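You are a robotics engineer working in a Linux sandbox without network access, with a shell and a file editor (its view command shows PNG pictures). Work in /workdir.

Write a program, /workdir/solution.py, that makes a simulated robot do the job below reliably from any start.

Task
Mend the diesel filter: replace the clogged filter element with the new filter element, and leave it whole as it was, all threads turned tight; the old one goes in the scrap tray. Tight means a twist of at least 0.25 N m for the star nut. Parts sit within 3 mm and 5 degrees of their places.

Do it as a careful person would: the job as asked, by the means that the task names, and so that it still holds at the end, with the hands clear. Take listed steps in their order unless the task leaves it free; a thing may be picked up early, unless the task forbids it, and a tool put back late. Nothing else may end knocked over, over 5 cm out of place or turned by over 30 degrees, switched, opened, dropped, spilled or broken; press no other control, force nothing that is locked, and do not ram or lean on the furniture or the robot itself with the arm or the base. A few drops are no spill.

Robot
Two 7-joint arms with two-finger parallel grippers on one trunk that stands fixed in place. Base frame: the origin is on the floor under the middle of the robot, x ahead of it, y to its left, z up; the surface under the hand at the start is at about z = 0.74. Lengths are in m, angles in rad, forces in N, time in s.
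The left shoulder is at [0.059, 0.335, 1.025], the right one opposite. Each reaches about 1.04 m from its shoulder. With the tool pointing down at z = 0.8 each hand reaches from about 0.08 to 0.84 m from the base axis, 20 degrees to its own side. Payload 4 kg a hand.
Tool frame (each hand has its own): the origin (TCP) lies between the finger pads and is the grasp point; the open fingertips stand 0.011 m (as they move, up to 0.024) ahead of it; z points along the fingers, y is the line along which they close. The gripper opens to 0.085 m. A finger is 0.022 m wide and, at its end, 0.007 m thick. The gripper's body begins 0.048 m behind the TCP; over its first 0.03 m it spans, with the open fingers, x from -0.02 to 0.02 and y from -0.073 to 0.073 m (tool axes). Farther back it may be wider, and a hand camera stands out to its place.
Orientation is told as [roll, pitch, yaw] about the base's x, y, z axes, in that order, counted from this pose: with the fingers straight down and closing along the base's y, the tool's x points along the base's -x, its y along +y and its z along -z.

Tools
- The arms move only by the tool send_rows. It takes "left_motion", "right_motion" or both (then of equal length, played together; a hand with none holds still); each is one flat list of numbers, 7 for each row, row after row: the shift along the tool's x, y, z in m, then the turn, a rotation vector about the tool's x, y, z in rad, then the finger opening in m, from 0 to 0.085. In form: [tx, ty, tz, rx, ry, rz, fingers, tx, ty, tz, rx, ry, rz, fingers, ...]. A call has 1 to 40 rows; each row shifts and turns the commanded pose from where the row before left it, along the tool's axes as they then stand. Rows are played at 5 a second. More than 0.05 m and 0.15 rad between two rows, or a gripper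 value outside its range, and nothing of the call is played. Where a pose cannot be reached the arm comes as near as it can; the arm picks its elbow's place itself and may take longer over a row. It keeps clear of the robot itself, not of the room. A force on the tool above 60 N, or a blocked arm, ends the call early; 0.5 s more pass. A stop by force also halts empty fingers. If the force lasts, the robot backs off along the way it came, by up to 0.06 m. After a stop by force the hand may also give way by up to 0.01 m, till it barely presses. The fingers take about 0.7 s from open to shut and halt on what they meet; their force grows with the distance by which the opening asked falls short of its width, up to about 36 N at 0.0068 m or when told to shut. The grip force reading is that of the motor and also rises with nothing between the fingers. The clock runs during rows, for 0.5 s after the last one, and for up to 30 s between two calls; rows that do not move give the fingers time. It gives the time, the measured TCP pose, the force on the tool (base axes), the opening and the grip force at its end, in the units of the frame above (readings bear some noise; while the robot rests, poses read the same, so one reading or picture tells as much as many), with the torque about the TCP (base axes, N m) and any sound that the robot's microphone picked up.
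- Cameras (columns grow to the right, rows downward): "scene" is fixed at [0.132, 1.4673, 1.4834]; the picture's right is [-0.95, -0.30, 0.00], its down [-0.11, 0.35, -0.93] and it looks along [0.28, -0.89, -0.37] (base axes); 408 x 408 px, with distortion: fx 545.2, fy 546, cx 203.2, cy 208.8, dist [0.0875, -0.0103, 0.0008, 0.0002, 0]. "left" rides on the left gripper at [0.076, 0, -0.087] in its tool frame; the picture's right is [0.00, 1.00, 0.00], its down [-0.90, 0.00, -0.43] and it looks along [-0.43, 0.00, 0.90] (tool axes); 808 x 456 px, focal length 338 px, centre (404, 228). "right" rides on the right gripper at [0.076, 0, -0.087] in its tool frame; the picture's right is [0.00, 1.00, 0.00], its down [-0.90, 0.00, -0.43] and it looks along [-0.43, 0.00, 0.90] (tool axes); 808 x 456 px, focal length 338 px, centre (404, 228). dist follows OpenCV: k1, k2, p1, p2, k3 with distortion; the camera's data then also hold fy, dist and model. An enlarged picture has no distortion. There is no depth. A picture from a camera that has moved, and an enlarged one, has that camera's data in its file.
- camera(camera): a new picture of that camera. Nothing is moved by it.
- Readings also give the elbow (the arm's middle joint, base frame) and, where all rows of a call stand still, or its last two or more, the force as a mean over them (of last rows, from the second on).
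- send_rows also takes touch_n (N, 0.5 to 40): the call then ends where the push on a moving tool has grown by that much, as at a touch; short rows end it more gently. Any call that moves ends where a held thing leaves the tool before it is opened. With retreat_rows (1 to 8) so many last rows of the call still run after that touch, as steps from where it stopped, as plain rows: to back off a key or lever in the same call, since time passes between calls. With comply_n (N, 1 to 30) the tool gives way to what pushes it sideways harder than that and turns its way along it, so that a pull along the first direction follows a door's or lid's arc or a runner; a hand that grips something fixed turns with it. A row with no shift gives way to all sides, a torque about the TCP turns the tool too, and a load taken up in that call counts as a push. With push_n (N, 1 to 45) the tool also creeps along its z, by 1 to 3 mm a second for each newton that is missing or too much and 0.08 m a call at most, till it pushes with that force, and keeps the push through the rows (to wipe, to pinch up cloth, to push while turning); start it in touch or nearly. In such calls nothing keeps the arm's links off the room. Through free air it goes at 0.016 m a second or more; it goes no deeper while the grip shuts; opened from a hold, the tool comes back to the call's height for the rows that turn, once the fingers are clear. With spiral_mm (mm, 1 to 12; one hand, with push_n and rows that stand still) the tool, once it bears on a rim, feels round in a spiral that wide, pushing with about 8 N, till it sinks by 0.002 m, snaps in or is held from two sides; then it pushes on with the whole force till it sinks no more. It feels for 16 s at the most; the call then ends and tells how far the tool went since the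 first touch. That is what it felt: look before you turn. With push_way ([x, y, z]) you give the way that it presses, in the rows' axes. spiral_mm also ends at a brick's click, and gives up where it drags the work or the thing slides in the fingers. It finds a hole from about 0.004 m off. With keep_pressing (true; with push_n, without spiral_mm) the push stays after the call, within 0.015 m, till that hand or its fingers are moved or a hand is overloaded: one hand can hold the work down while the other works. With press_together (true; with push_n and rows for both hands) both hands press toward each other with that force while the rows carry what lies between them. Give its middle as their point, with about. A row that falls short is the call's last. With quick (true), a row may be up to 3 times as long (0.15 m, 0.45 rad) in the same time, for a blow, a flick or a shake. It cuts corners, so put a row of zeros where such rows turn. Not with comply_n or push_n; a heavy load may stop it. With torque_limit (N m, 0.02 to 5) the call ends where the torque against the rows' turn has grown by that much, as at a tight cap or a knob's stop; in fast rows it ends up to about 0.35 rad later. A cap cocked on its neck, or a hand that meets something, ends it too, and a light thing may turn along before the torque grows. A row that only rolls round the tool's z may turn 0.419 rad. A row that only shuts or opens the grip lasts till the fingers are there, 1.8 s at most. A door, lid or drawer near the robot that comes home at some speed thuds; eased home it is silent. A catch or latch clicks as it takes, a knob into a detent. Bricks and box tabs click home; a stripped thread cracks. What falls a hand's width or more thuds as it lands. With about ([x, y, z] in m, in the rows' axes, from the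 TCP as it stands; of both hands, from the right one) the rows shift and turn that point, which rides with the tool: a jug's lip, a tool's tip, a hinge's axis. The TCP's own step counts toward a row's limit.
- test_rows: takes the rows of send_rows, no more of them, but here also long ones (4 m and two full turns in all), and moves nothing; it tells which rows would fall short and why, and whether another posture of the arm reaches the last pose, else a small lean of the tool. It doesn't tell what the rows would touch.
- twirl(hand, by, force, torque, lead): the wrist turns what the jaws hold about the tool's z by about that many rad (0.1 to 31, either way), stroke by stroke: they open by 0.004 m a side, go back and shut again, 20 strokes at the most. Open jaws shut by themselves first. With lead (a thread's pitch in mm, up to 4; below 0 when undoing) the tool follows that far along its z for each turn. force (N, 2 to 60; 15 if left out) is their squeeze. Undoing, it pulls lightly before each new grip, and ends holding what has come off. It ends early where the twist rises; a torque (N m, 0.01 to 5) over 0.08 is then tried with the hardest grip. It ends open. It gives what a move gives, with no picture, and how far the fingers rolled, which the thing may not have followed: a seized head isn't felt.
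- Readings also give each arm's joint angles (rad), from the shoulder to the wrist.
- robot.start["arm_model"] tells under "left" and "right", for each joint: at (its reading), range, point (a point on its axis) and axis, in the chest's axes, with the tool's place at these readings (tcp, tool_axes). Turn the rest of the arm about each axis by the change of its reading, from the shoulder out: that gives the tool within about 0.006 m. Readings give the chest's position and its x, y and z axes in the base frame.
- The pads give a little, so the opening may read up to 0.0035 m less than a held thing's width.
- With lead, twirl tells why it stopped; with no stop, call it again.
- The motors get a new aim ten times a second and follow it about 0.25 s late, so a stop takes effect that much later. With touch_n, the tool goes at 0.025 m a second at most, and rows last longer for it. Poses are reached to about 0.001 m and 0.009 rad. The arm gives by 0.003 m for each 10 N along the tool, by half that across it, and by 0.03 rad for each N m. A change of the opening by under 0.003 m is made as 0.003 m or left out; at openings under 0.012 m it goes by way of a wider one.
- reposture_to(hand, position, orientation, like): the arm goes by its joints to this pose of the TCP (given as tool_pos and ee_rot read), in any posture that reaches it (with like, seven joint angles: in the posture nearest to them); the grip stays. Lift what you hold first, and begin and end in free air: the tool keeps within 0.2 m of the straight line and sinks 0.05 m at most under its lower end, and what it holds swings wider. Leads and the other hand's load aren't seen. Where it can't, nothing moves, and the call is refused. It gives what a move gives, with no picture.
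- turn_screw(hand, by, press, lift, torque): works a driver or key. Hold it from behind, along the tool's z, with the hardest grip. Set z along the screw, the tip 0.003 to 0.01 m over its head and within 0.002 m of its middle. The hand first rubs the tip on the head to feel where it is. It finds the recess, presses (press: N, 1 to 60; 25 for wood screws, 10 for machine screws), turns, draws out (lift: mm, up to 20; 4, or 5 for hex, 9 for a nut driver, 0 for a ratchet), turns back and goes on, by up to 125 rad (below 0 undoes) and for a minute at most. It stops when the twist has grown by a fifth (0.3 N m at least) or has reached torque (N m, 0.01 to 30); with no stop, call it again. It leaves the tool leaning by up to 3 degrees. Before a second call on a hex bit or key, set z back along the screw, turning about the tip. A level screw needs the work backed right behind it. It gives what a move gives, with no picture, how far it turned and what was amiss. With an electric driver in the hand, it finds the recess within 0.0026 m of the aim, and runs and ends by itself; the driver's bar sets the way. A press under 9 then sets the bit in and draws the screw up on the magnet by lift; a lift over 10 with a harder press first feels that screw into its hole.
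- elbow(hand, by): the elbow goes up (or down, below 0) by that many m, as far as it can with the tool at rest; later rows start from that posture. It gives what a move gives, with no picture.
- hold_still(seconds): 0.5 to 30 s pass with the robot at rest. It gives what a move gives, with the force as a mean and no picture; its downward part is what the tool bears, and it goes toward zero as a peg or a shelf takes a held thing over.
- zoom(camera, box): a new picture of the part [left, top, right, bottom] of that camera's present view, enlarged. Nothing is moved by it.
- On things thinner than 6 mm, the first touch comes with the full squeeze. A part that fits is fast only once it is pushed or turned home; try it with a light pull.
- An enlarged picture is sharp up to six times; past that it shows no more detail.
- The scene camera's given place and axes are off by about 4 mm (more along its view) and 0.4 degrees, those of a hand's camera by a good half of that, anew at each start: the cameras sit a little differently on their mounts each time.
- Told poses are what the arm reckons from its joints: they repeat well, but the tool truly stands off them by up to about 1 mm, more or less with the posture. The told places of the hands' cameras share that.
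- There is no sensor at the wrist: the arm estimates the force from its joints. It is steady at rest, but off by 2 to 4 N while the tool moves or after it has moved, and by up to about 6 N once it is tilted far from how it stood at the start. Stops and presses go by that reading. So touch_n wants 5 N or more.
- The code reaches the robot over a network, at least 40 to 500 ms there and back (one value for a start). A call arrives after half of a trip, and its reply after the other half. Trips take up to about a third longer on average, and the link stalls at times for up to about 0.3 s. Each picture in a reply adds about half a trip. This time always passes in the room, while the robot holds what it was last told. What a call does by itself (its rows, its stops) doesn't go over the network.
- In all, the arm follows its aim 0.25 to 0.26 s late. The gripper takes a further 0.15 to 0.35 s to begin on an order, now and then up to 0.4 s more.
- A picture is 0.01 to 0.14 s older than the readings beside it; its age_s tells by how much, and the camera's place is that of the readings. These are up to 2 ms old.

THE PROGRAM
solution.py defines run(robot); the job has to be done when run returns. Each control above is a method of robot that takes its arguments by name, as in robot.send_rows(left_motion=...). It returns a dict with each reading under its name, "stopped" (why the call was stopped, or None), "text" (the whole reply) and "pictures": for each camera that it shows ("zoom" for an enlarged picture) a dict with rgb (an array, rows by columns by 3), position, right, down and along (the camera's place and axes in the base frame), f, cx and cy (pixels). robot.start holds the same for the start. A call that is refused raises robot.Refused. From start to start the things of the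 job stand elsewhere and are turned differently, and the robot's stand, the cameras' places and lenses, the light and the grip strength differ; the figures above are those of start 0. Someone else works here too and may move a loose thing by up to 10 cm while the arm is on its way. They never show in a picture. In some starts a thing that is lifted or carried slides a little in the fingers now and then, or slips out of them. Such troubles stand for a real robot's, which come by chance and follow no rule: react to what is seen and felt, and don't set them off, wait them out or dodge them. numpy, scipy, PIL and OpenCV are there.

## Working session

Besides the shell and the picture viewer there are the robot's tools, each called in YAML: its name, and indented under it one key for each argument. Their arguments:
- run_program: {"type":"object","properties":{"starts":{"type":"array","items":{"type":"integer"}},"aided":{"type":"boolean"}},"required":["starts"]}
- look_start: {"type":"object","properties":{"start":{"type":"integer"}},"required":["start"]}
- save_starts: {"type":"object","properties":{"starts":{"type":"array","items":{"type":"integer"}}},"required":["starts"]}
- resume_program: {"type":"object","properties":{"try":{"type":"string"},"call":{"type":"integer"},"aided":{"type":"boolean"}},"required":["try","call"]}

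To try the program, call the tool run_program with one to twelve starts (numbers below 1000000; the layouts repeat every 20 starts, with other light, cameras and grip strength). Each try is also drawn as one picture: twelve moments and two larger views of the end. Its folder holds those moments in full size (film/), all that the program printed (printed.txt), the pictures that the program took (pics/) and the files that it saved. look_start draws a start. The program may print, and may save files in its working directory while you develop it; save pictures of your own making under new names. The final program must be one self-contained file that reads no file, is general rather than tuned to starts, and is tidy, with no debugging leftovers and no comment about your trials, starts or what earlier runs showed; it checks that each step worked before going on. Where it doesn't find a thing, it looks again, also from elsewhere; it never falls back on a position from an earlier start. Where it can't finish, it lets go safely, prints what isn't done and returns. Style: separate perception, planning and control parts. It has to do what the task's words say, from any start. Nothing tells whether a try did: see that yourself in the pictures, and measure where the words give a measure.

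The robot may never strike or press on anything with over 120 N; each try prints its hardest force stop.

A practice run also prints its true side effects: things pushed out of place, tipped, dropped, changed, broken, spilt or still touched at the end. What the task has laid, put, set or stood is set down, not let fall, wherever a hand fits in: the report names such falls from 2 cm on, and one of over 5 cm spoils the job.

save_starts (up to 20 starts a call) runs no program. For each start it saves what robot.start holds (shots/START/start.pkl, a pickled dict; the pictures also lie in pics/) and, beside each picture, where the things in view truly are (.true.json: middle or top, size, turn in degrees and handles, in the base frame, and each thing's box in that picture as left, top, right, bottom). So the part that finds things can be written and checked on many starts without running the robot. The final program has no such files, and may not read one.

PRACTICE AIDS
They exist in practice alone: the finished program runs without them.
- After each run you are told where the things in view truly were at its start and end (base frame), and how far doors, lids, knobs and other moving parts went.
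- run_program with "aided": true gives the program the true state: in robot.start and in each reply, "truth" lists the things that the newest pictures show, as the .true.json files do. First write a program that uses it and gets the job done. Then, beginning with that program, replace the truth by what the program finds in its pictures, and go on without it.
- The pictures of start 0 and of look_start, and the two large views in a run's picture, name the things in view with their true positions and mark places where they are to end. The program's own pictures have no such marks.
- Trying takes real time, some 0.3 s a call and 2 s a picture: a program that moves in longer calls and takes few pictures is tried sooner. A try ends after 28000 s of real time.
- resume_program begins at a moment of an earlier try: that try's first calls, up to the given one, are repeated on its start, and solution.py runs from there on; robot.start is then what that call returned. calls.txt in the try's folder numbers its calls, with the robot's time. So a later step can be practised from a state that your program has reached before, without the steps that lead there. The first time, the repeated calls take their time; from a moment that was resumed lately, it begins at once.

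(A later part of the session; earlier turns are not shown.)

```bash
cd /workdir && cat src/d_planning.py src/e_control.py
```

```text
# ======================================================================================
# Planning
# ======================================================================================

BENCH_HEIGHT = 0.74
BOARD_TOP = BENCH_HEIGHT + BOARD.height
SHOULDERS = {"left": np.array([0.059, 0.335, 1.025]), "right": np.array([0.059, -0.335, 1.025])}
WRIST_BEHIND_TCP = 0.31
WRIST_REACH = (0.31, 0.715)     # least and greatest distance of the wrist from the shoulder
WRIST_TURN = 2.8                # how far the last joint may be wound from its middle
GRASP_TURN = 2.48               # the same for a grasp, which may yet be turned to fit the nut's lobes
TRAY_TILT, TRAY_TURN = 0.55, -2.64      # the tray lies beyond the reach of an upright hand
STUD_CLEARANCE = 10 * MM
FULL_OPENING = 85 * MM


class Scene:
    """What is known of the bench: the filter, the parts mounted on it, and the loose things."""

    def __init__(self, filter_pose):
        self.filter = filter_pose
        self.mounted = [OLD_ELEMENT, PLATE, DOME, NUT]
        self.board = None
        self.places = {part: self.seat(part) for part in self.mounted}
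        self.taken_spots = []

    @property
    def stud_tip(self):
        return self.filter.p + BOWL.height * UP

    def seat(self, part):
        return Pose(self.filter.p + part.seat * UP)

    def move_filter(self, pose):
        self.filter = pose.at_height(self.filter.p[2])
        for part in self.mounted:
            self.places[part] = Pose(at_height(pose.p, self.places[part].p[2]), self.places[part].R)

    def remove(self, part):
        self.places.pop(part, None)
        if part in self.mounted:
            self.mounted.remove(part)

    def record(self, part, pose):
        self.remove(part)
        self.places[part] = pose
        if flat_distance(pose.p, self.filter.p) < 12 * MM:
            self.mounted.append(part)

    def is_seated(self, part):
        return part in self.mounted and abs(self.places[part].p[2] - self.seat(part).p[2]) < 2.2 * MM

    def loose(self, but=None):
        return [(part, pose) for part, pose in self.places.items() if part not in self.mounted and part is not but]

    def screens(self, but=None):
        """The bodies that can hide the part `but` from a camera."""
        bodies = [Body(part.shape, pose) for part, pose in self.loose(but)]
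        if but is not BOWL:
            bodies.append(Body(assembly([part for part in self.mounted if part is not but]).shape, self.filter))
        return bodies

    def posts(self, but, but_at=None):
        """Rows of (x, y, radius, top) for upright cylinders that enclose all things but one.
        The filter is left out where that one is on it."""
        posts = [(*pose.p[:2], part.radius, pose.p[2] + part.height) for part, pose in self.loose(but)]
        if but_at is None or flat_distance(but_at, self.filter.p) > 12 * MM:
            x, y, z = self.filter.p
            posts += [(x, y, DOME.radius, z + NUT.seat + NUT.height)]
            posts += [(*self.filter.to_world(point)[:2], radius, z + top) for point, radius, top in BOWL_POSTS]
        return np.array(posts + [(*spot[:2], 30 * MM, spot[2] + 0.09) for spot in self.taken_spots]).reshape(-1, 4)

    def has_room(self, part, pose):
        """Whether the part could be at this pose, or would reach into something else."""
        posts = self.posts(but=part)
        gaps = np.linalg.norm(posts[:, :2] - pose.p[:2], axis=1) - posts[:, 2]
        return part is TRAY or bool(np.all((gaps > 0) | (posts[:, 3] < pose.p[2] + 40 * MM)))

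    def inside_board(self, points):
        """How far each point lies inside the board's edge; below 0 outside it."""
        return np.min(BOARD.shape.loops[:, :2].max(0) - abs(self.board.to_local(points)[..., :2]), -1)

    def in_tray(self, point):
        return bool(np.all(abs(self.places[TRAY].to_local(point)[:2]) < TRAY.shape.loops[:, :2].max(0) - 15 * MM))


def heading(point, side="left"):
    return float(np.arctan2(*(point - SHOULDERS[side])[1::-1]))


def within_reach(tool, side="left"):
    """The tool's pose, drawn level towards or away from the shoulder as far as reach demands."""
    wrist = tool.p - WRIST_BEHIND_TCP * tool.R[:, 2] - SHOULDERS[side]
    level = at_height(wrist, 0)
    limits = np.sqrt(np.maximum(np.square(WRIST_REACH) - wrist[2] ** 2, 0.25 ** 2))
    return tool.shifted(unit(level) * np.clip(np.linalg.norm(level), *limits) - level)


def easy_yaw(point):
    """The yaw that leaves the last joint in the middle of its range."""
    return heading(point) + TURN / 2


def viewpoints(point):
    """Poses from which the hand camera overlooks this place and its surroundings."""
    for turn, height in ((0.0, 1.08), (-1.5, 1.03), (1.5, 1.03)):
        yield within_reach(Pose.of_tool(at_height(point, height), easy_yaw(point) + turn))


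def sweep_points():
    """Places whose surroundings together cover the bench in front of the robot."""
    return [np.array([x, y, BENCH_HEIGHT]) for x, y in ((0.5, 0.1), (0.45, 0.4), (0.7, 0.2), (0.5, -0.2))]


def calibration_poses(scene):
    for turn, sideways, height in ((2.1, 0.02, 0.975), (0.0, -0.02, 0.995), (-2.1, 0.02, 0.975)):
        tool = Pose.of_tool(at_height(scene.filter.p, height), easy_yaw(scene.filter.p) + turn)
        yield within_reach(tool.shifted(sideways * tool.R[:, 1]))


def aside_pose(scene, right_turn):
    """Where the right hand waits, with its wrist a little farther from its stop."""
    point = np.array([0.28, np.clip(scene.filter.p[1] - 0.42, -0.55, -0.25), 1.15])
    return Pose.of_tool(point, heading(point, "right") - TURN / 2 + np.clip(right_turn, -2.4, 2.4))


def open_width(part):
    return min(part.grip_width + 22 * MM, FULL_OPENING)


def tool_over(part, point, turn):
    """The tool at this point as it is held for the part, with the wrist turned so."""
    return Pose.of_tool(point, easy_yaw(point) + turn, TRAY_TILT if part is OLD_ELEMENT else 0.0)


def off_centre(part, pose, yaw):
    """How far along its y a tool at this yaw has the part's axis from the TCP."""
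    return -NUT_OFF_CENTRE * np.cos(5 * (yaw + TURN / 4 - pose.yaw)) if part is NUT else 0.0


def grasp_pose(part, pose, turn):
    """The tool's pose for holding the part, with the wrist turned about so."""
    tool = tool_over(part, pose.p + part.grip_height * UP, turn)
    if part is NUT:
        tool = Pose.of_tool(tool.p, nearest_angle(pose.yaw - TURN / 4, tool.yaw, TURN / 10))
    return tool.shifted(-off_centre(part, pose, tool.yaw) * tool.R[:, 1])


def pose_in_hand(part, pose, tool):
    """Where the part comes to lie in the tool's frame when the pads close on it."""
    local = tool.inverse() @ pose
    axes = rotation(np.cross(local.R[:, 2], unit(local.R[:, 2] * [1, 0, 1]))) @ local.R
    return Pose([local.p[0], off_centre(part, pose, tool.yaw), local.p[2]], axes)


def hand_clearance(tool, opening, posts):
    """The least gap between the hand, taken as a set of balls, and the posts."""
    finger = opening / 2 + 5 * MM
    balls = np.array([(0, side * y, z, r) for side in (1, -1) for y, z, r in
                      ((finger, 0.008, 0.013), (finger + 0.008, -0.02, 0.018), (0.05, -0.06, 0.026))]
                     + [(0, 0, -0.1, 0.05), (0.08, 0, -0.095, 0.035)])
    centres = tool.to_world(balls[:, :3])[:, None]
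    beside = np.linalg.norm(centres[..., :2] - posts[:, :2], axis=-1) - posts[:, 2]
    above = centres[..., 2] - posts[:, 3]
    return float(np.min(np.hypot(np.maximum(beside, 0), np.maximum(above, 0)) - balls[:, 3:], initial=1.0))


def choose_turn(scene, part, pose, wanted):
    """The wrist's turn at which the hand holds the part at this pose with room about it, and that room."""
    turns = np.clip(wanted + np.linspace(-5, 5, 51), -GRASP_TURN, GRASP_TURN)
    if part is OLD_ELEMENT:
        turns = np.array([TRAY_TURN])
    posts = scene.posts(but=part, but_at=pose.p)
    gaps = np.array([hand_clearance(grasp_pose(part, pose, turn), open_width(part), posts) for turn in turns])
    best = np.argmax(np.minimum(gaps, 20 * MM) - 2 * MM * abs(turns - wanted))
    return turns[best], gaps[best]


def carrying_pose(part, in_hand, foot, turn):
    """The tool's pose that has the held part stand upright with its foot at this point."""
    axes = tool_over(part, foot, turn).R
    axis = axes @ in_hand.R[:, 2]
    axes = rotation(unit(np.cross(axis, UP)) * np.arccos(np.clip(axis[2], -1, 1))) @ axes
    return Pose(foot - axes @ in_hand.p, axes)


def stud_view(scene, part, turn, holding):
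    """The tool's pose for a look at the stud, from where the part will be brought to it."""
    tool = tool_over(part, scene.stud_tip + (STUD_CLEARANCE + part.grip_height) * UP, turn)
    return within_reach(tool.shifted(-45 * MM * holding * tool.R[:, 0]))


def parking_spot(scene, part, overview):
    """A level place of bare wood near the filter, clear of all things; None if none is in sight."""
    x, y = np.meshgrid(*[np.arange(-0.4, 0.41, 0.01)] * 2)
    spots = at_height(scene.filter.p, BENCH_HEIGHT) + np.column_stack([x.ravel(), y.ravel(), 0 * x.ravel()])
    inside = scene.inside_board(spots)
    spots[inside > 0, 2] += BOARD.height
    reach = np.linalg.norm((spots - SHOULDERS["left"])[:, :2], axis=1)
    tray = scene.places[TRAY].p
    way_to_tray = tray + 0.13 * unit(SHOULDERS["left"] - tray)
    posts = np.vstack([scene.posts(but=part), [*way_to_tray[:2], 0.05, 0]])
    gap = np.min(np.linalg.norm(spots[:, None, :2] - posts[:, :2], axis=-1) - posts[:, 2], 1) - part.radius
    usable = ((gap > 30 * MM) & (abs(inside) > part.radius + 20 * MM) & (reach > 0.33)
              & (reach < max(flat_distance(scene.filter.p, SHOULDERS["left"]), 0.55)))
    usable[usable] = overview.share("wood", spots[usable, None] + patch((15, 30, 45), 0))[1] > 0.9
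    merit = np.minimum(gap, 65 * MM) - 0.5 * np.linalg.norm((spots - scene.filter.p)[:, :2], axis=1)
    return spots[usable][merit[usable].argmax()] if usable.any() else None


def scrap_spot(scene):
    tray = at_height(scene.places[TRAY].p, BOARD_TOP + TRAY_FLOOR)
    return tray + 12 * MM * unit(at_height(SHOULDERS["left"] - tray, 0))


# ======================================================================================
# Control
# ======================================================================================

class Setback(Exception):
    """A step didn't work, and may be tried again."""


class Unfinished(Exception):
    """The job can't go on."""


class Arm:
    """Moves one arm by rows, and keeps track of the pose that it was last told (`aim`)."""

    ROW_DECIMALS = 4    # the robot rounds each row to this many
    ROW_TURN = 0.14
    ROW_ROLL = 0.41

    def __init__(self, robot, side):
        self.robot, self.side = robot, side
        self.reading = robot.start
        self.aim = self.pose
        self.opening = min(self.width, FULL_OPENING)

    def _read(self, name):
        return self.reading[f"{self.side}_{name}"]

    @property
    def pose(self):
        return Pose(self._read("tool_pos"), Rotation.from_euler("xyz", self._read("ee_rot")).as_matrix() @ TOOL_DOWN)

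    @property
    def width(self):
        return self._read("width")

    @property
    def twist(self):
        """The torque about the vertical that resists a clockwise turn."""
        return self._read("moment")[2]

    @property
    def yaw(self):
        """The aim's yaw, with whole turns counted as the last joint is wound."""
        return nearest_angle(self.aim.yaw, self._yaw_at(self.aim.p, self._read("joint angles")[-1]))

    @property
    def turn(self):
        """How far the wrist is turned from the middle of its range."""
        return self.yaw - self._yaw_at(self.aim.p, 0.0)

    def _yaw_at(self, point, last_joint):
        return heading(point, self.side) + (TURN / 2 - last_joint) * (1 if self.side == "left" else -1)

    def _play(self, poses, **options):
        """Plays a row for each pose. Tells whether the touch or twist asked for stopped them."""
        pivot = Pose(options.get("about", (0.0, 0.0, 0.0)))
        for first in range(0, len(poses), 40):
            aim, motion = self.aim, []
            for pose in poses[first:first + 40]:
                step = (aim @ pivot).inverse() @ pose @ pivot
                row = np.round([*step.p, *rotation_vector(step.R)], self.ROW_DECIMALS)
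                aim = aim @ pivot @ Pose(row[:3], rotation(row[3:])) @ pivot.inverse()
                motion += [*row.tolist(), float(self.opening)]
            self.reading = self.robot.send_rows(**{f"{self.side}_motion": motion}, **options)
            stopped = self.reading["stopped"] or ""
            fell_short = "out of reach" in self.reading["text"]
            self.aim = self.pose if stopped or fell_short or "push_n" in options else aim
            if "left the tool" in stopped:
                raise Setback("a part slipped out of the fingers")
            if fell_short or "its limit" in stopped or (stopped and not options):
                raise Setback("the arm was blocked" if stopped else "a pose was out of reach")
            if stopped:
                return True
        return False

    def _line(self, start, start_yaw, target, step):
        """Poses along the straight line to the target, turning the way that the wrist can."""
        turn = nearest_angle(target.yaw, start_yaw if self._keeps_yaw(start, target) else self._yaw_at(target.p, 0.0))
        turn -= start_yaw
        start_lean = rotation(-start_yaw * UP) @ start.R
        lean = rotation_vector(start_lean.T @ rotation(-target.yaw * UP) @ target.R)
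        shift = target.p - start.p
        count = int(np.ceil(max(np.linalg.norm(shift) / step, (abs(turn) + np.linalg.norm(lean)) / self.ROW_TURN, 1)))
        return [Pose(start.p + share * shift,
                     rotation((start_yaw + share * turn) * UP) @ start_lean @ rotation(share * lean))
                for share in np.arange(1, count + 1) / count], start_yaw + turn

    @staticmethod
    def _keeps_yaw(start, target):
        return abs(nearest_angle(target.yaw - start.yaw, 0)) < 0.1

    @staticmethod
    def _is_far(start, target):
        return flat_distance(start.p, target.p) > 15 * MM or np.linalg.norm(rotation_vector(start.R.T @ target.R)) > 0.5

    def move(self, *corners, step=0.025):
        """Goes through these poses along straight lines, and comes to rest at the last one."""
        poses, start, yaw = [], self.aim, self.yaw
        for corner in corners:
            line, yaw = self._line(start, yaw, corner, step)
            if self._is_far(start, corner):
                line[:-1] = [within_reach(pose, self.side) for pose in line[:-1]]
            poses += line + [corner] * bool(corner is corners[-1] or corner.p[2] > start.p[2] + 5 * MM)
            start = corner
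        self._play(poses)
        if np.linalg.norm(self.pose.p - self.aim.p) > 4 * MM:
            self.aim = self.pose

    def feel(self, target, force, step=4 * MM):
        """Goes slowly towards the target till it meets this force. Tells whether it did."""
        return self._play(self._line(self.aim, self.yaw, target, step)[0], touch_n=force)

    def rise_to(self, height):
        if self.aim.p[2] < height - MM:
            self.move(self.aim.at_height(height))

    def travel(self, target, safe_height, step=0.03):
        """Goes up, across at the safe height or above, and down to the target."""
        corners = []
        if self._is_far(self.aim, target):
            corners = [within_reach(pose.at_height(safe_height))
                       for pose in (self.aim, target) if pose.p[2] < safe_height - MM]
        self.move(*corners, target, step=step)

    def set_fingers(self, opening):
        if abs(opening - self.opening) > MM:
            self.opening = opening
            self._play([self.aim])

    def roll(self, angle, pivot, advance=0.0, press=0.0, step=ROW_ROLL, **options):
        """Turns about the tool's z through the pivot (clockwise from above), advancing along it.
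        For the time of the turn, the tool aims deeper by `press`."""
        pivot = np.round(pivot, self.ROW_DECIMALS)
        count = max(int(np.ceil(abs(angle) / step)), 1)
        stages = [(share, press) for share in np.arange(0 if press else 1, count + 1) / count] + [(1, 0)] * bool(press)
        return self._play([self.aim @ Pose.upright(pivot + (share * advance + depth) * UP, share * angle) @ Pose(-pivot)
                           for share, depth in stages], about=pivot.tolist(), **options)

    def feel_for_hole(self):
        self._play([self.aim] * 2, push_n=7, spiral_mm=3)

    def wait(self, seconds):
        self.reading = self.robot.hold_still(seconds=seconds)
```

```bash
cd /workdir && cat src/f_job.py
```

```text
# ======================================================================================
# The job
# ======================================================================================

ATTEMPTS = 6
HOVER = 60 * MM
CARRY_STEP = 0.042      # per row
TOUCH = 6.0             # N
NUT_PRESS = 2 * MM      # bearing down on the nut keeps the filter from turning with it
WANTED_TWIST = 0.45     # N m; tight is 0.25, and the reading is coarse
LEAST_TWIST = 0.33
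CLOCKWISE, ANTICLOCKWISE = 1, -1


class Mender:
    """Takes the filter apart, changes its element and puts it together, checking each step."""

    def __init__(self, robot):
        self.arm, self.spare_arm = Arm(robot, "left"), Arm(robot, "right")
        self.eye = Eye(robot, self.arm)
        self.scene = None
        self.held, self.in_hand = None, None
        self.lost = {}

    def steps(self):
        return [("find the filter, the new element and the tray", self.survey),
                ("take off the star nut", lambda: self.take_off(NUT)),
                ("take off the dome", lambda: self.take_off(DOME)),
                ("take off the pressure plate with its spring", lambda: self.take_off(PLATE)),
                ("put the clogged element in the scrap tray", self.scrap),
                ("fit the new element", lambda: self.put_on(NEW_ELEMENT)),
                ("fit the pressure plate with its spring", lambda: self.put_on(PLATE)),
                ("fit the dome", lambda: self.put_on(DOME)),
                ("screw the star nut tight", self.fasten),
                ("check that the clogged element is still in the tray", self.scrap)]

    def attempt(self, step):
        """Does a step, and begins it anew after a setback."""
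        reason = None
        for _ in range(ATTEMPTS):
            try:
                if reason is not None:
                    print(f"Trying again: {reason}.")
                    self.regroup()
                return step()
            except Setback as setback:
                reason = setback
        raise Unfinished(reason)

    def regroup(self):
        """Gets the hand clear after a setback. A loose part that is still held stays in it."""
        if self.carries():
            return self.arm.rise_to(self.safe_height)
        if self.held is not None:
            self.lost[self.held] = self.foot
        self.held = None
        self.arm.set_fingers(FULL_OPENING)
        self.arm.wait(1.0)
        self.arm.rise_to(self.safe_height)
        for part, near in list(self.lost.items()):
            self.search(part, near)
            del self.lost[part]

    def withdraw(self):
        """Sets down what is held, if that can be done, and takes the hand up and away."""
        try:
            if self.carries():
                self.attempt(self.park)
        finally:
            if self.carries():
                self.arm.feel(self.arm.aim.shifted(-0.25 * UP), TOUCH)
            self.held = None
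            self.arm.set_fingers(FULL_OPENING)
            self.arm.rise_to(0.98)
            self.arm.move(within_reach(self.arm.aim.at_height(1.1)))

    # ---- Looking ---------------------------------------------------------------------

    def look(self, part, close_on=None):
        """A Finder for a new picture in which to seek the part, enlarged round a pose if given."""
        screens = self.scene.screens(but=part) if self.scene else []
        if self.held not in (None, part):
            screens.append(Body(self.held.shape, self.arm.pose @ self.in_hand))
        return self.eye.look(screens, close_on and Body(part.shape, close_on))

    def glance(self, part, radius=12 * MM):
        """Seeks the part close to its known pose and records it. Gives its pose, or None."""
        known = self.scene.places[part]
        pose = self.look(part, known).locate(part, known, radius, TURN)
        if pose is not None:
            self.scene.record(part, pose)
        return pose

    def detect(self, finder, part, near, radius):
        """The part's pose anywhere in the picture that it can stand: on the stud, board or bench."""
        levels = [BENCH_HEIGHT, BOARD_TOP]
        found = [finder.locate(part, Pose(at_height(near, z)), radius, TURN) for z in levels]
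        found = [pose for pose in found if pose is not None and self.scene.has_room(part, pose)]
        if part.seat and flat_distance(near, self.scene.filter.p) < radius:
            for lift in np.arange(0, BOWL.height - part.seat, 7.5 * MM):
                pose = finder.locate(part, self.scene.seat(part).shifted(lift * UP), 4 * MM, TURN)
                if pose is not None and flat_distance(pose.p, self.scene.filter.p) < 4 * MM:
                    found.append(pose)
        return finder.best(part, found)

    def tour(self, near):
        """Takes the camera to one viewpoint after another: round this place, then over the bench."""
        for point in ([] if near is None else [near]) + sweep_points():
            for tool in viewpoints(point):
                if self.held is not None:
                    tool = within_reach(Pose(tool.p, rotation((tool.yaw - self.arm.aim.yaw) * UP) @ self.arm.aim.R))
                self.arm.travel(tool, self.safe_height)
                yield point

    def search(self, part, near):
        """Looks for a part from elsewhere, and records it."""
        for point in self.tour(near):
            pose = self.detect(self.look(part), part, point, 0.25)
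            if pose is not None:
                return self.scene.record(part, pose)
        raise Unfinished(f"the {part.name} was not found standing upright")

    def sight(self, part):
        """Updates a part's pose: from where the hand is if it can, else from elsewhere."""
        if self.glance(part) is not None:
            return
        if part in self.scene.mounted:
            self.sight_filter()
        near = self.scene.places[part].p
        pose = self.detect(self.look(part), part, near, 0.14)
        if pose is None:
            return self.search(part, near)
        self.scene.record(part, pose)

    def sight_filter(self):
        """Updates the filter's pose. Tells whether it still stood about where it was."""
        whole, known = assembly(self.scene.mounted), self.scene.filter
        pose = self.look(BOWL, known).locate(whole, known, 12 * MM, 0.3)
        pose = pose or self.look(BOWL).locate(whole, known, 0.14, TURN)
        self.scene.move_filter(pose or self.search_filter(whole, known.p))
        return pose is not None and flat_distance(pose.p, known.p) < 12 * MM

    def filter_in_place(self):
        """Whether the base plate's colour shows where it was, as far as that is in sight."""
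        seen, blue = self.look(BOWL).share("blue", self.scene.filter.to_world(BOWL.patch))
        return blue >= 0.6 * seen - 0.05

    def search_filter(self, whole, near):
        for point in self.tour(near):
            pose = self.look(BOWL).locate(whole, Pose(at_height(point, BOARD_TOP)), 0.3, TURN)
            if pose is not None:
                return pose
        raise Unfinished("the filter was not found")

    def sight_held(self):
        """Measures how the held part lies in the fingers."""
        tool = self.arm.pose
        guess = tool @ self.in_hand
        finder = self.eye.look(close_on=Body(self.held.shape, guess))
        pose = finder.locate_held(self.held, guess, tool.R[:, 1])
        if pose is not None:
            self.in_hand = tool.inverse() @ pose
        elif not self.grips(self.held):
            raise Setback(f"the {self.held.name} is no longer in the fingers")

    def survey(self):
        first = Finder(self.eye.first, self.eye.palette)
        if self.scene is None:
            whole = assembly([OLD_ELEMENT, PLATE, DOME, NUT])
            pose = first.locate(whole, Pose(at_height(sweep_points()[0], BOARD_TOP)), 0.45, TURN)
            self.scene = Scene((pose or self.search_filter(whole, None)).at_height(BOARD_TOP))
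            self.spare_arm.move(aside_pose(self.scene, self.spare_arm.turn))
        scene = self.scene
        self.calibrate()
        self.find_board(first)
        for part in (NEW_ELEMENT, TRAY):
            first.screens = scene.screens(but=part)
            pose = self.detect(first, part, scene.filter.p, 0.42)
            if pose is None:
                self.search(part, scene.filter.p)
            else:
                scene.record(part, pose)

    def calibrate(self):
        scene, sightings = self.scene, []
        for tool in calibration_poses(scene):
            self.arm.travel(tool, self.safe_height)
            finder = self.look(BOWL, scene.filter)
            pose = finder.locate(assembly(scene.mounted), scene.filter, 25 * MM, 0.1)
            if pose is None:
                self.sight_filter()
                raise Setback("the filter wasn't where it was seen")
            sightings.append((finder, pose))
        scene.move_filter(self.eye.calibrate(sightings, scene.mounted, BOARD_TOP))

    def find_board(self, first):
        guess = self.scene.filter.at_height(BENCH_HEIGHT)
        for finder in chain([first], self.overviews()):
            self.scene.board = finder.locate(BOARD, guess, 0.18, 0.08)
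            if self.scene.board is not None:
                return self.eye.palette.adapt(finder.view, self.scene.board)
        raise Unfinished("the board under the filter was not found")

    def overviews(self):
        """New pictures of the filter's surroundings, for as long as more are asked for."""
        return (self.look(BOARD) for _ in self.tour(self.scene.filter.p))

    # ---- Picking up and setting down -------------------------------------------------

    @property
    def safe_height(self):
        """The height of the TCP at which the hand and its load pass over the filter."""
        if self.held is None:
            return 0.97
        return self.scene.stud_tip[2] + STUD_CLEARANCE - (self.arm.aim.R @ self.in_hand.p)[2]

    @property
    def foot(self):
        return self.arm.pose.to_world(self.in_hand.p)

    def grips(self, part):
        return self.arm.opening == 0 and abs(self.arm.width - part.grip_width) < 4 * MM

    def carries(self):
        return self.held is not None and self.grips(self.held) and self.held not in self.scene.mounted

    def hover_over(self, part, wanted_turn):
        """Brings the open hand above the part, following it if it was moved. Gives the wrist's turn."""
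        for _ in range(ATTEMPTS):
            expected = self.scene.places[part]
            turn, gap = choose_turn(self.scene, part, expected, wanted_turn)
            self.arm.travel(within_reach(grasp_pose(part, expected, turn).at_height(0.975)), self.safe_height)
            self.arm.set_fingers(open_width(part))
            self.sight(part)
            if np.linalg.norm(self.scene.places[part].p - expected.p) < 12 * MM and self.arm.aim.p[2] < 0.98:
                if gap < 0:
                    raise Unfinished(f"the hand has no room round the {part.name}")
                return turn
        raise Setback(f"the hand didn't get above the {part.name}")

    def lower_to(self, target, allowance, force=TOUCH, step=4 * MM):
        """Lowers the tool gently to this pose. Tells whether it got to within the allowance."""
        for _ in range(4):
            before = self.arm.pose.p[2]
            touched = self.arm.feel(target, force, step)
            reached = self.arm.pose.p[2]
            if not touched or reached < target.p[2] + allowance:
                return True
            if before - reached < 1.5 * MM:
                break
        return False

    def grasp(self, part, wanted_turn):
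        """Lowers the open fingers round the part, centres them by a last look and shuts them."""
        turn = self.hover_over(part, wanted_turn)
        tool = grasp_pose(part, self.scene.places[part], turn)
        self.arm.move(tool.at_height(np.clip(tool.p[2] + 30 * MM, 0.86, self.arm.aim.p[2])))
        if not self.lower_to(tool, 3 * MM):
            raise Setback(f"the fingers met something on the way to the {part.name}")
        pose = self.glance(part, 8 * MM)
        if pose is None:
            raise Setback(f"the {part.name} isn't between the fingers")
        self.arm.move(grasp_pose(part, pose, self.arm.turn))
        self.shut_on(part)
        self.held, self.in_hand = part, pose_in_hand(part, pose, self.arm.pose)

    def shut_on(self, part):
        self.arm.set_fingers(0.0)
        if not self.grips(part):
            raise Setback(f"the fingers didn't get hold of the {part.name}")

    def pick(self, part, wanted_turn):
        """Takes the part from wherever it is, and lifts it clear."""
        if self.held is part:
            return
        if part is NUT and part in self.scene.mounted:
            self.unscrew()
        else:
            self.grasp(part, wanted_turn)
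        on_stud = part in self.scene.mounted
        self.scene.remove(part)
        if on_stud:
            self.draw_off_stud()
        else:
            self.arm.move(self.arm.aim.shifted(20 * MM * UP), step=0.01)
        if not self.grips(part):
            raise Setback(f"the {part.name} didn't come up with the hand")

    def draw_off_stud(self):
        clear = self.arm.aim.at_height(self.safe_height)
        for _ in range(3):
            if not self.arm.feel(clear, 2 * TOUCH, step=5 * MM):
                return
        self.scene.record(self.held, self.arm.pose @ self.in_hand)
        raise Setback(f"the {self.held.name} stuck on the stud")

    def release(self):
        self.arm.set_fingers(open_width(self.held))
        self.held = None

    def carry(self, foot, turn):
        """Brings the held part, upright, to where its foot is at this point."""
        self.arm.travel(carrying_pose(self.held, self.in_hand, foot, turn), self.safe_height, CARRY_STEP)

    def set_down(self, spot, turn):
        """From just above the spot, stands the held part on it. Tells whether the way was free."""
        part = self.held
        self.sight_held()
        self.carry(at_height(spot, self.foot[2]), turn)
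        if not self.lower_to(carrying_pose(part, self.in_hand, spot - 15 * MM * UP, turn), 21 * MM):
            return False
        self.scene.record(part, Pose.upright(self.foot, (self.arm.pose @ self.in_hand).yaw))
        self.release()
        self.arm.move(self.arm.aim.shifted(-HOVER * self.arm.aim.R[:, 2]), step=0.02)
        return True

    def free_spot(self, part):
        for overview in self.overviews():
            spot = parking_spot(self.scene, part, overview)
            if spot is not None:
                return spot
        raise Unfinished(f"no free place was seen for the {part.name}")

    def park(self, spot=None):
        """Stands the held part on this spot, or on one that it looks for."""
        part = self.held
        if part is None:
            return
        spot = self.free_spot(part) if spot is None else spot
        turn, _ = choose_turn(self.scene, part, Pose(spot), self.arm.turn)
        self.carry(spot + 25 * MM * UP, turn)
        if not self.set_down(spot, turn):
            self.scene.taken_spots.append(spot)
            raise Setback(f"something was in the way of the {part.name}")
        self.sight(part)

    def take_off(self, part):
        if part in self.scene.mounted or self.held is part:
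            spot = self.free_spot(part)
            self.pick(part, choose_turn(self.scene, part, Pose(spot), 0.0)[0])
            self.park(spot)

    def scrap(self):
        """Stands the clogged element in the tray, unless it is seen there."""
        scene = self.scene
        if self.held is None:
            self.arm.travel(next(viewpoints(scene.places[TRAY].p)), self.safe_height)
            self.sight(TRAY)
            if OLD_ELEMENT not in scene.mounted and self.is_scrapped():
                return
        self.pick(OLD_ELEMENT, TRAY_TURN)
        for _ in range(3):
            self.carry(scrap_spot(scene) + 45 * MM * UP, TRAY_TURN)
            self.sight(TRAY)
            if flat_distance(scrap_spot(scene), self.foot) < 15 * MM:
                break
        else:
            raise Setback("the clogged element didn't get above the tray")
        if not self.set_down(scrap_spot(scene), TRAY_TURN):
            raise Setback("something was in the way over the tray")
        if not self.is_scrapped():
            raise Setback("the clogged element isn't in the tray")

    def is_scrapped(self):
        self.sight(OLD_ELEMENT)
        return self.scene.in_tray(self.scene.places[OLD_ELEMENT].p)

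    # ---- Putting parts on the stud ---------------------------------------------------

    def sight_stud(self, part, turn):
        """Measures where the stud is, with the hand turned as it will be for this part."""
        for _ in range(ATTEMPTS):
            self.arm.travel(stud_view(self.scene, part, turn, self.held is not None), self.safe_height)
            if self.sight_filter():
                return
        raise Setback("the filter wasn't found at rest")

    def start_on_stud(self, part, wanted_turn):
        """Fetches the part and lowers it until the stud's tip has entered its hole."""
        turn = wanted_turn
        if self.held is not part:
            turn, _ = choose_turn(self.scene, part, self.scene.places[part], wanted_turn)
        for trial in range(4):
            self.sight_stud(part, turn)
            self.pick(part, turn)
            if self.enter_stud(part, turn, groping=trial > 0) and (trial or self.filter_in_place()):
                return
            self.arm.rise_to(self.safe_height)
        raise Setback(f"the {part.name} didn't go on the stud")

    def enter_stud(self, part, turn, groping):
        tip = self.scene.stud_tip
        self.carry(tip + STUD_CLEARANCE * UP, turn)
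        self.sight_held()
        self.carry(tip + 5 * MM * UP, turn)
        entered = tip - (part.mouth + (1.7 * MM if part is NUT else 6 * MM)) * UP
        target = carrying_pose(part, self.in_hand, entered - 6 * MM * UP, turn)
        if self.lower_to(target, 6 * MM, TOUCH - 1, step=4 * MM if part.mouth else 2 * MM):
            return True
        if groping:
            self.arm.feel_for_hole()
        return self.foot[2] < entered[2]

    def put_on(self, part):
        scene = self.scene
        if not scene.is_seated(part):
            self.start_on_stud(part, 0.0)
            seated = self.arm.pose.p[2] - self.foot[2] + scene.seat(part).p[2]
            palm_over_stud = scene.stud_tip[2] - 45 * MM
            if not self.lower_to(self.arm.aim.at_height(max(seated - 5 * MM, palm_over_stud)), 10 * MM):
                raise Setback(f"the {part.name} stuck on the stud")
            scene.record(part, scene.seat(part))
            self.release()
            self.arm.move(self.arm.aim.at_height(0.97), step=0.02)
            self.sight(part)
        if not scene.is_seated(part):
            raise Setback(f"the {part.name} isn't down on its seat")
        if part is PLATE:
            self.check_spring()

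    def check_spring(self):
        pose = self.scene.places[PLATE]
        seen, brass = self.look(PLATE, pose).share("brass", pose.to_world(SPRING_COIL))
        if brass > 0.8 * seen > 0:
            raise Unfinished("the spring isn't on the pressure plate")

    # ---- The star nut ----------------------------------------------------------------

    @property
    def nut_height(self):
        """How far above its seat the nut was last seen."""
        return self.scene.places[NUT].p[2] - self.scene.seat(NUT).p[2]

    @property
    def nut_axis(self):
        return self.in_hand.p * [1, 1, 0]

    def grip_nut(self, way):
        """Grips the nut on the stud, with the wrist wound back for a stroke that way."""
        if self.held is not NUT:
            return self.grasp(NUT, way * GRASP_TURN)
        self.arm.set_fingers(open_width(NUT))
        self.arm.roll(-way * NUT.period * ((WRIST_TURN - way * self.arm.turn) // NUT.period), self.nut_axis)
        pose = self.glance(NUT, 8 * MM)
        if pose is None or flat_distance(pose.p, self.foot) > 5 * MM:
            raise Setback("the star nut isn't between the fingers")
        if abs(self.arm.aim.p[2] - pose.p[2] - NUT.grip_height) > 2 * MM:
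            self.arm.move(self.arm.aim.at_height(pose.p[2] + NUT.grip_height))
        self.shut_on(NUT)
        self.in_hand.p[2] = self.arm.pose.p[2] - pose.p[2]

    def stroke_left(self, way):
        return min(way * self.arm.turn + WRIST_TURN - 0.15, 4 * NUT.period)

    def turn_nut(self, angle, press=NUT_PRESS, **options):
        """Turns the held nut along its thread, clockwise above 0. Tells whether its twist rose."""
        return self.arm.roll(angle, self.nut_axis, NUT_PITCH * angle / TURN, press, **options)

    def thread_holds(self):
        """Pulls lightly at the held nut. Tells whether it stayed on the stud."""
        at_rest = self.arm.aim
        holds = self.arm.feel(at_rest.shifted(7 * MM * UP), TOUCH - 1, step=1.5 * MM)
        if holds:
            self.arm.move(at_rest)
        return holds

    def unscrew(self):
        """Turns the nut until it comes off with a light pull, and ends holding it."""
        for _ in range(14):
            self.grip_nut(ANTICLOCKWISE)
            self.turn_nut(-self.stroke_left(ANTICLOCKWISE))
            if self.nut_height > NUT_TRAVEL - 2 * MM and not self.thread_holds():
                return
        raise Unfinished("the star nut didn't come off")

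    def fasten(self):
        scene = self.scene
        if NUT not in scene.mounted:
            self.start_on_stud(NUT, GRASP_TURN)
            scene.record(NUT, self.arm.pose @ self.in_hand)
            self.turn_nut(self.stroke_left(CLOCKWISE))
            if not self.thread_holds():
                scene.remove(NUT)
                raise Setback("the star nut didn't catch its thread")
        if not any(self.screw_stroke() for _ in range(16)):
            raise Unfinished("the star nut didn't get tight")
        self.release()
        self.arm.move(self.arm.aim.shifted(45 * MM * UP), step=0.015)
        self.sight(NUT)
        if not scene.is_seated(NUT):
            raise Unfinished("the star nut is tight before it is down on the dome")

    def screw_stroke(self):
        """One clockwise stroke of the wrist, slow near the seat. Tells whether it left the nut tight."""
        self.grip_nut(CLOCKWISE)
        pace = dict(step=0.135, torque_limit=0.35) if self.nut_height < 2.2 * MM else dict(torque_limit=0.5)
        while self.stroke_left(CLOCKWISE) > 0.1 and self.turn_nut(self.stroke_left(CLOCKWISE), **pace):
            if self.tighten():
                return True
        return False

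    def tighten(self):
        """Turns on in small steps while the twist rises. Tells whether the nut is tight."""
        self.arm.move(self.arm.aim.at_height(self.arm.aim.p[2] - NUT_PRESS))
        twists = [0.0]
        while len(twists) < 9 and not (len(twists) > 4 and max(twists[-3:]) < 0.2):
            self.turn_nut(0.04, press=0.0)
            twists.append(self.arm.twist)
            if min(twists[-2:]) > WANTED_TWIST:
                return True
        self.arm.move(self.arm.aim.shifted(NUT_PRESS * UP))
        return np.mean(twists[-3:]) > LEAST_TWIST


def run(robot):
    mender = Mender(robot)
    steps = mender.steps()
    try:
        while steps:
            mender.attempt(steps[0][1])
            steps.pop(0)
        print("The filter is mended.")
    except (Unfinished, Setback, robot.Refused) as problem:
        print(f"Stopped: {problem}. Not done: {'; '.join(name for name, _ in steps)}.")
    try:
        mender.withdraw()
    except (Unfinished, Setback, robot.Refused) as problem:
        print(f"The hand may not be clear: {problem}.")
```

```bash
cd /workdir && ls dev dev/old1 runs && cat dev/trace.py
```

```text
dev:
base.py
build.sh
col.pkl
col.py
ds.py
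e1.py
e2.py
e3.py
e4.py
e5.py
e6.py
e7.py
e8.py
e9.py
geo.json
geo1.py
geo2.py
lg.sh
lib.py
mock.py
mock0.py
mockall.sh
mont.py
mounts.pkl
old1
rect.py
sh.py
starts.py
t1.py
t2.py
t3.py
t4.py
trace.py

dev/old1:
a_geometry.py
b_models.py
c_perception.py
d_planning.py
e_control.py
f_job.py

runs:
002_start5
003_start5
004_start5
005_start5
006_start5
007_start5
008_start0
008_start1
008_start13
008_start14
008_start3
008_start4
008_start7
008_start9
009_start13
009_start4
009_start7
009_start9
010_start0
010_start12
010_start14
010_start3
011_start1
011_start10
011_start11
011_start15
011_start16
011_start17
011_start18
011_start2
011_start3
011_start4
011_start6
011_start8
012_start0
012_start18
012_start3
012_start4
013_start0
014_start18
015_start18
016_start18
017_start18
018_start1
018_start2
018_start6
018_start7
019_start1


# ---- development tracing ----
import sys as _sys, time as _time, pickle as _pickle, traceback as _tb
_LOG = None; _TR = {}; _N = [0, 0]; _T0 = _time.time(); _SAVE = True; _M = [None]
_NAMES = {'filter dome': 'dome', 'star nut': 'star nut', 'diesel filter bowl': 'filter bowl', 'pressure plate': 'pressure plate',
          'clogged filter element': 'clogged element', 'new filter element': 'new element', 'filter job board': 'board', 'filter scrap': 'scrap tray'}
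def _log(*a): print(*a, file=_LOG, flush=True)
def _f(v, k=1, n=4): return ' '.join(f'{x * k:.{n}f}' for x in v)
def _stack():
    out = []; f = _sys._getframe(2)
    while f:
        n = f.f_code.co_name
        if not n.startswith(('_', '<')) and n not in ('run', 'attempt', 'call') and f.f_globals is globals(): out.append(n)
        f = f.f_back
    return '/'.join(out[::-1])
def _truth(d):
    for t in d.get('truth') or []:
        if t['name'] in _NAMES or 'spring' in t['name']:
            c = t.get('centre', t.get('top')); z = t.get('foot_top_z', [c[2]])[0]
            v = (c[0], c[1], z, t['yaw'], t.get('tilt', 0)); n = _NAMES.get(t['name'], t['name'])
            if _TR.get(n) != v: _log('      T', n, *v)
            _TR[n] = v
class _Proxy:
    def __init__(s, r): s.r = r; s.start = r.start; s.Refused = r.Refused; s.last = r.start
    def __getattr__(s, name):
        def call(**kw):
            d = getattr(s.r, name)(**kw); _N[0] += 1
            side = 'right' if 'right_motion' in kw else 'left'
            if name in ('camera', 'zoom'):
                _N[1] += 1; _log(f'{_N[0]} {name} #{_N[1]} {_stack()}'); _truth(d)
                if _SAVE:
                    p = dict(list(d['pictures'].values())[0]); p['png'] = cv2.imencode('.png', p.pop('rgb'))[1].tobytes(); L = s.last
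                    tag = _stack().replace('/look', '').split('/')[-1]
                    p.update(tag=tag, truth=d.get('truth'), tcp=np.array(L['left_tool_pos']), width=L['left_width'], cam=kw['camera'],
                             R=Rotation.from_euler('xyz', L['left_ee_rot']).as_matrix() @ TOOL_DOWN, stack=_stack(),
                             mount=_M[0].eye.mount if _M[0] else None)
                    _pickle.dump(p, open(f'shot{_N[1]:03d}_{tag}.pkl', 'wb'))
                return d
            s.last = d; m = kw.get(side + '_motion'); o = {k: v for k, v in kw.items() if 'motion' not in k and k != 'about'}
            ex = [l.split('; the commanded')[0] for l in d['text'].split('\n') if l and not l.startswith(('time', 'left_', 'right_', 'chest', 'left joints', 'right joints'))]
            _log(f"{_N[0]} t{d['time']:.0f}/{_time.time() - _T0:.0f} {_stack()} {len(m) // 7 if m else name} {o or ''} p {_f(d[side + '_tool_pos'])} r {_f(d[side + '_ee_rot'], n=3)}"
                 f" F {_f(d[side + '_ft_force'], n=1)} Mz {d[side + '_moment'][2]} w {d[side + '_width']} j7 {d[side + '_joint angles'][-1]}", *ex)
            return d
        return call
def _spy(cls, name):
    plain = getattr(cls, name)
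    def _spied(s, part, guess, *a, **k):
        t = _time.process_time(); r = plain(s, part, guess, *a, **k); t = _time.process_time() - t
        v = _TR.get(part.name); e = ''
        if r is not None and v: e = 'err ' + _f(r.p - v[:3], 1e3, 1)
        if r is not None or t > .5 or _sys._getframe(1).f_code.co_name not in ('detect', '<listcomp>'):
            _log(f'      {name} {part.name} {t:.1f}s', f'NONE near {_f(guess.p)}' if r is None else f'{_f(r.p)} yaw {np.degrees(r.yaw):.1f} lean {np.degrees(r.lean):.1f} moved {_f(r.p - guess.p, 1e3, 1)} m {s.merit(part, r):.2f}', e)
        return r
    setattr(cls, name, _spied)
_spy(Finder, 'locate'); _spy(Finder, 'locate_held')
_share0 = Finder.share
def _share1(s, colour, points):
    r = _share0(s, colour, points)
    if np.ndim(r[0]) == 0: _log('      share', colour, f'{r[0]:.2f} {r[1]:.2f}')
    return r
Finder.share = _share1
_init = Mender.__init__
def _new_init(s, robot): _init(s, robot); _M[0] = s
Mender.__init__ = _new_init
_run = run; _print = print
def print(*a, **k):
    _print(*a, **k)
    if 'file' not in k: _log('>>>', *a)
def run(robot):
    global _LOG
    _LOG = open('log.txt', 'w'); _N[:] = 0, 0; _TR.clear(); _truth(robot.start)
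    try: _run(_Proxy(robot))
    except Exception: print(_tb.format_exc())
    if _M[0]: _log('mount', _f(_M[0].eye.mount, 1e3, 1))
```

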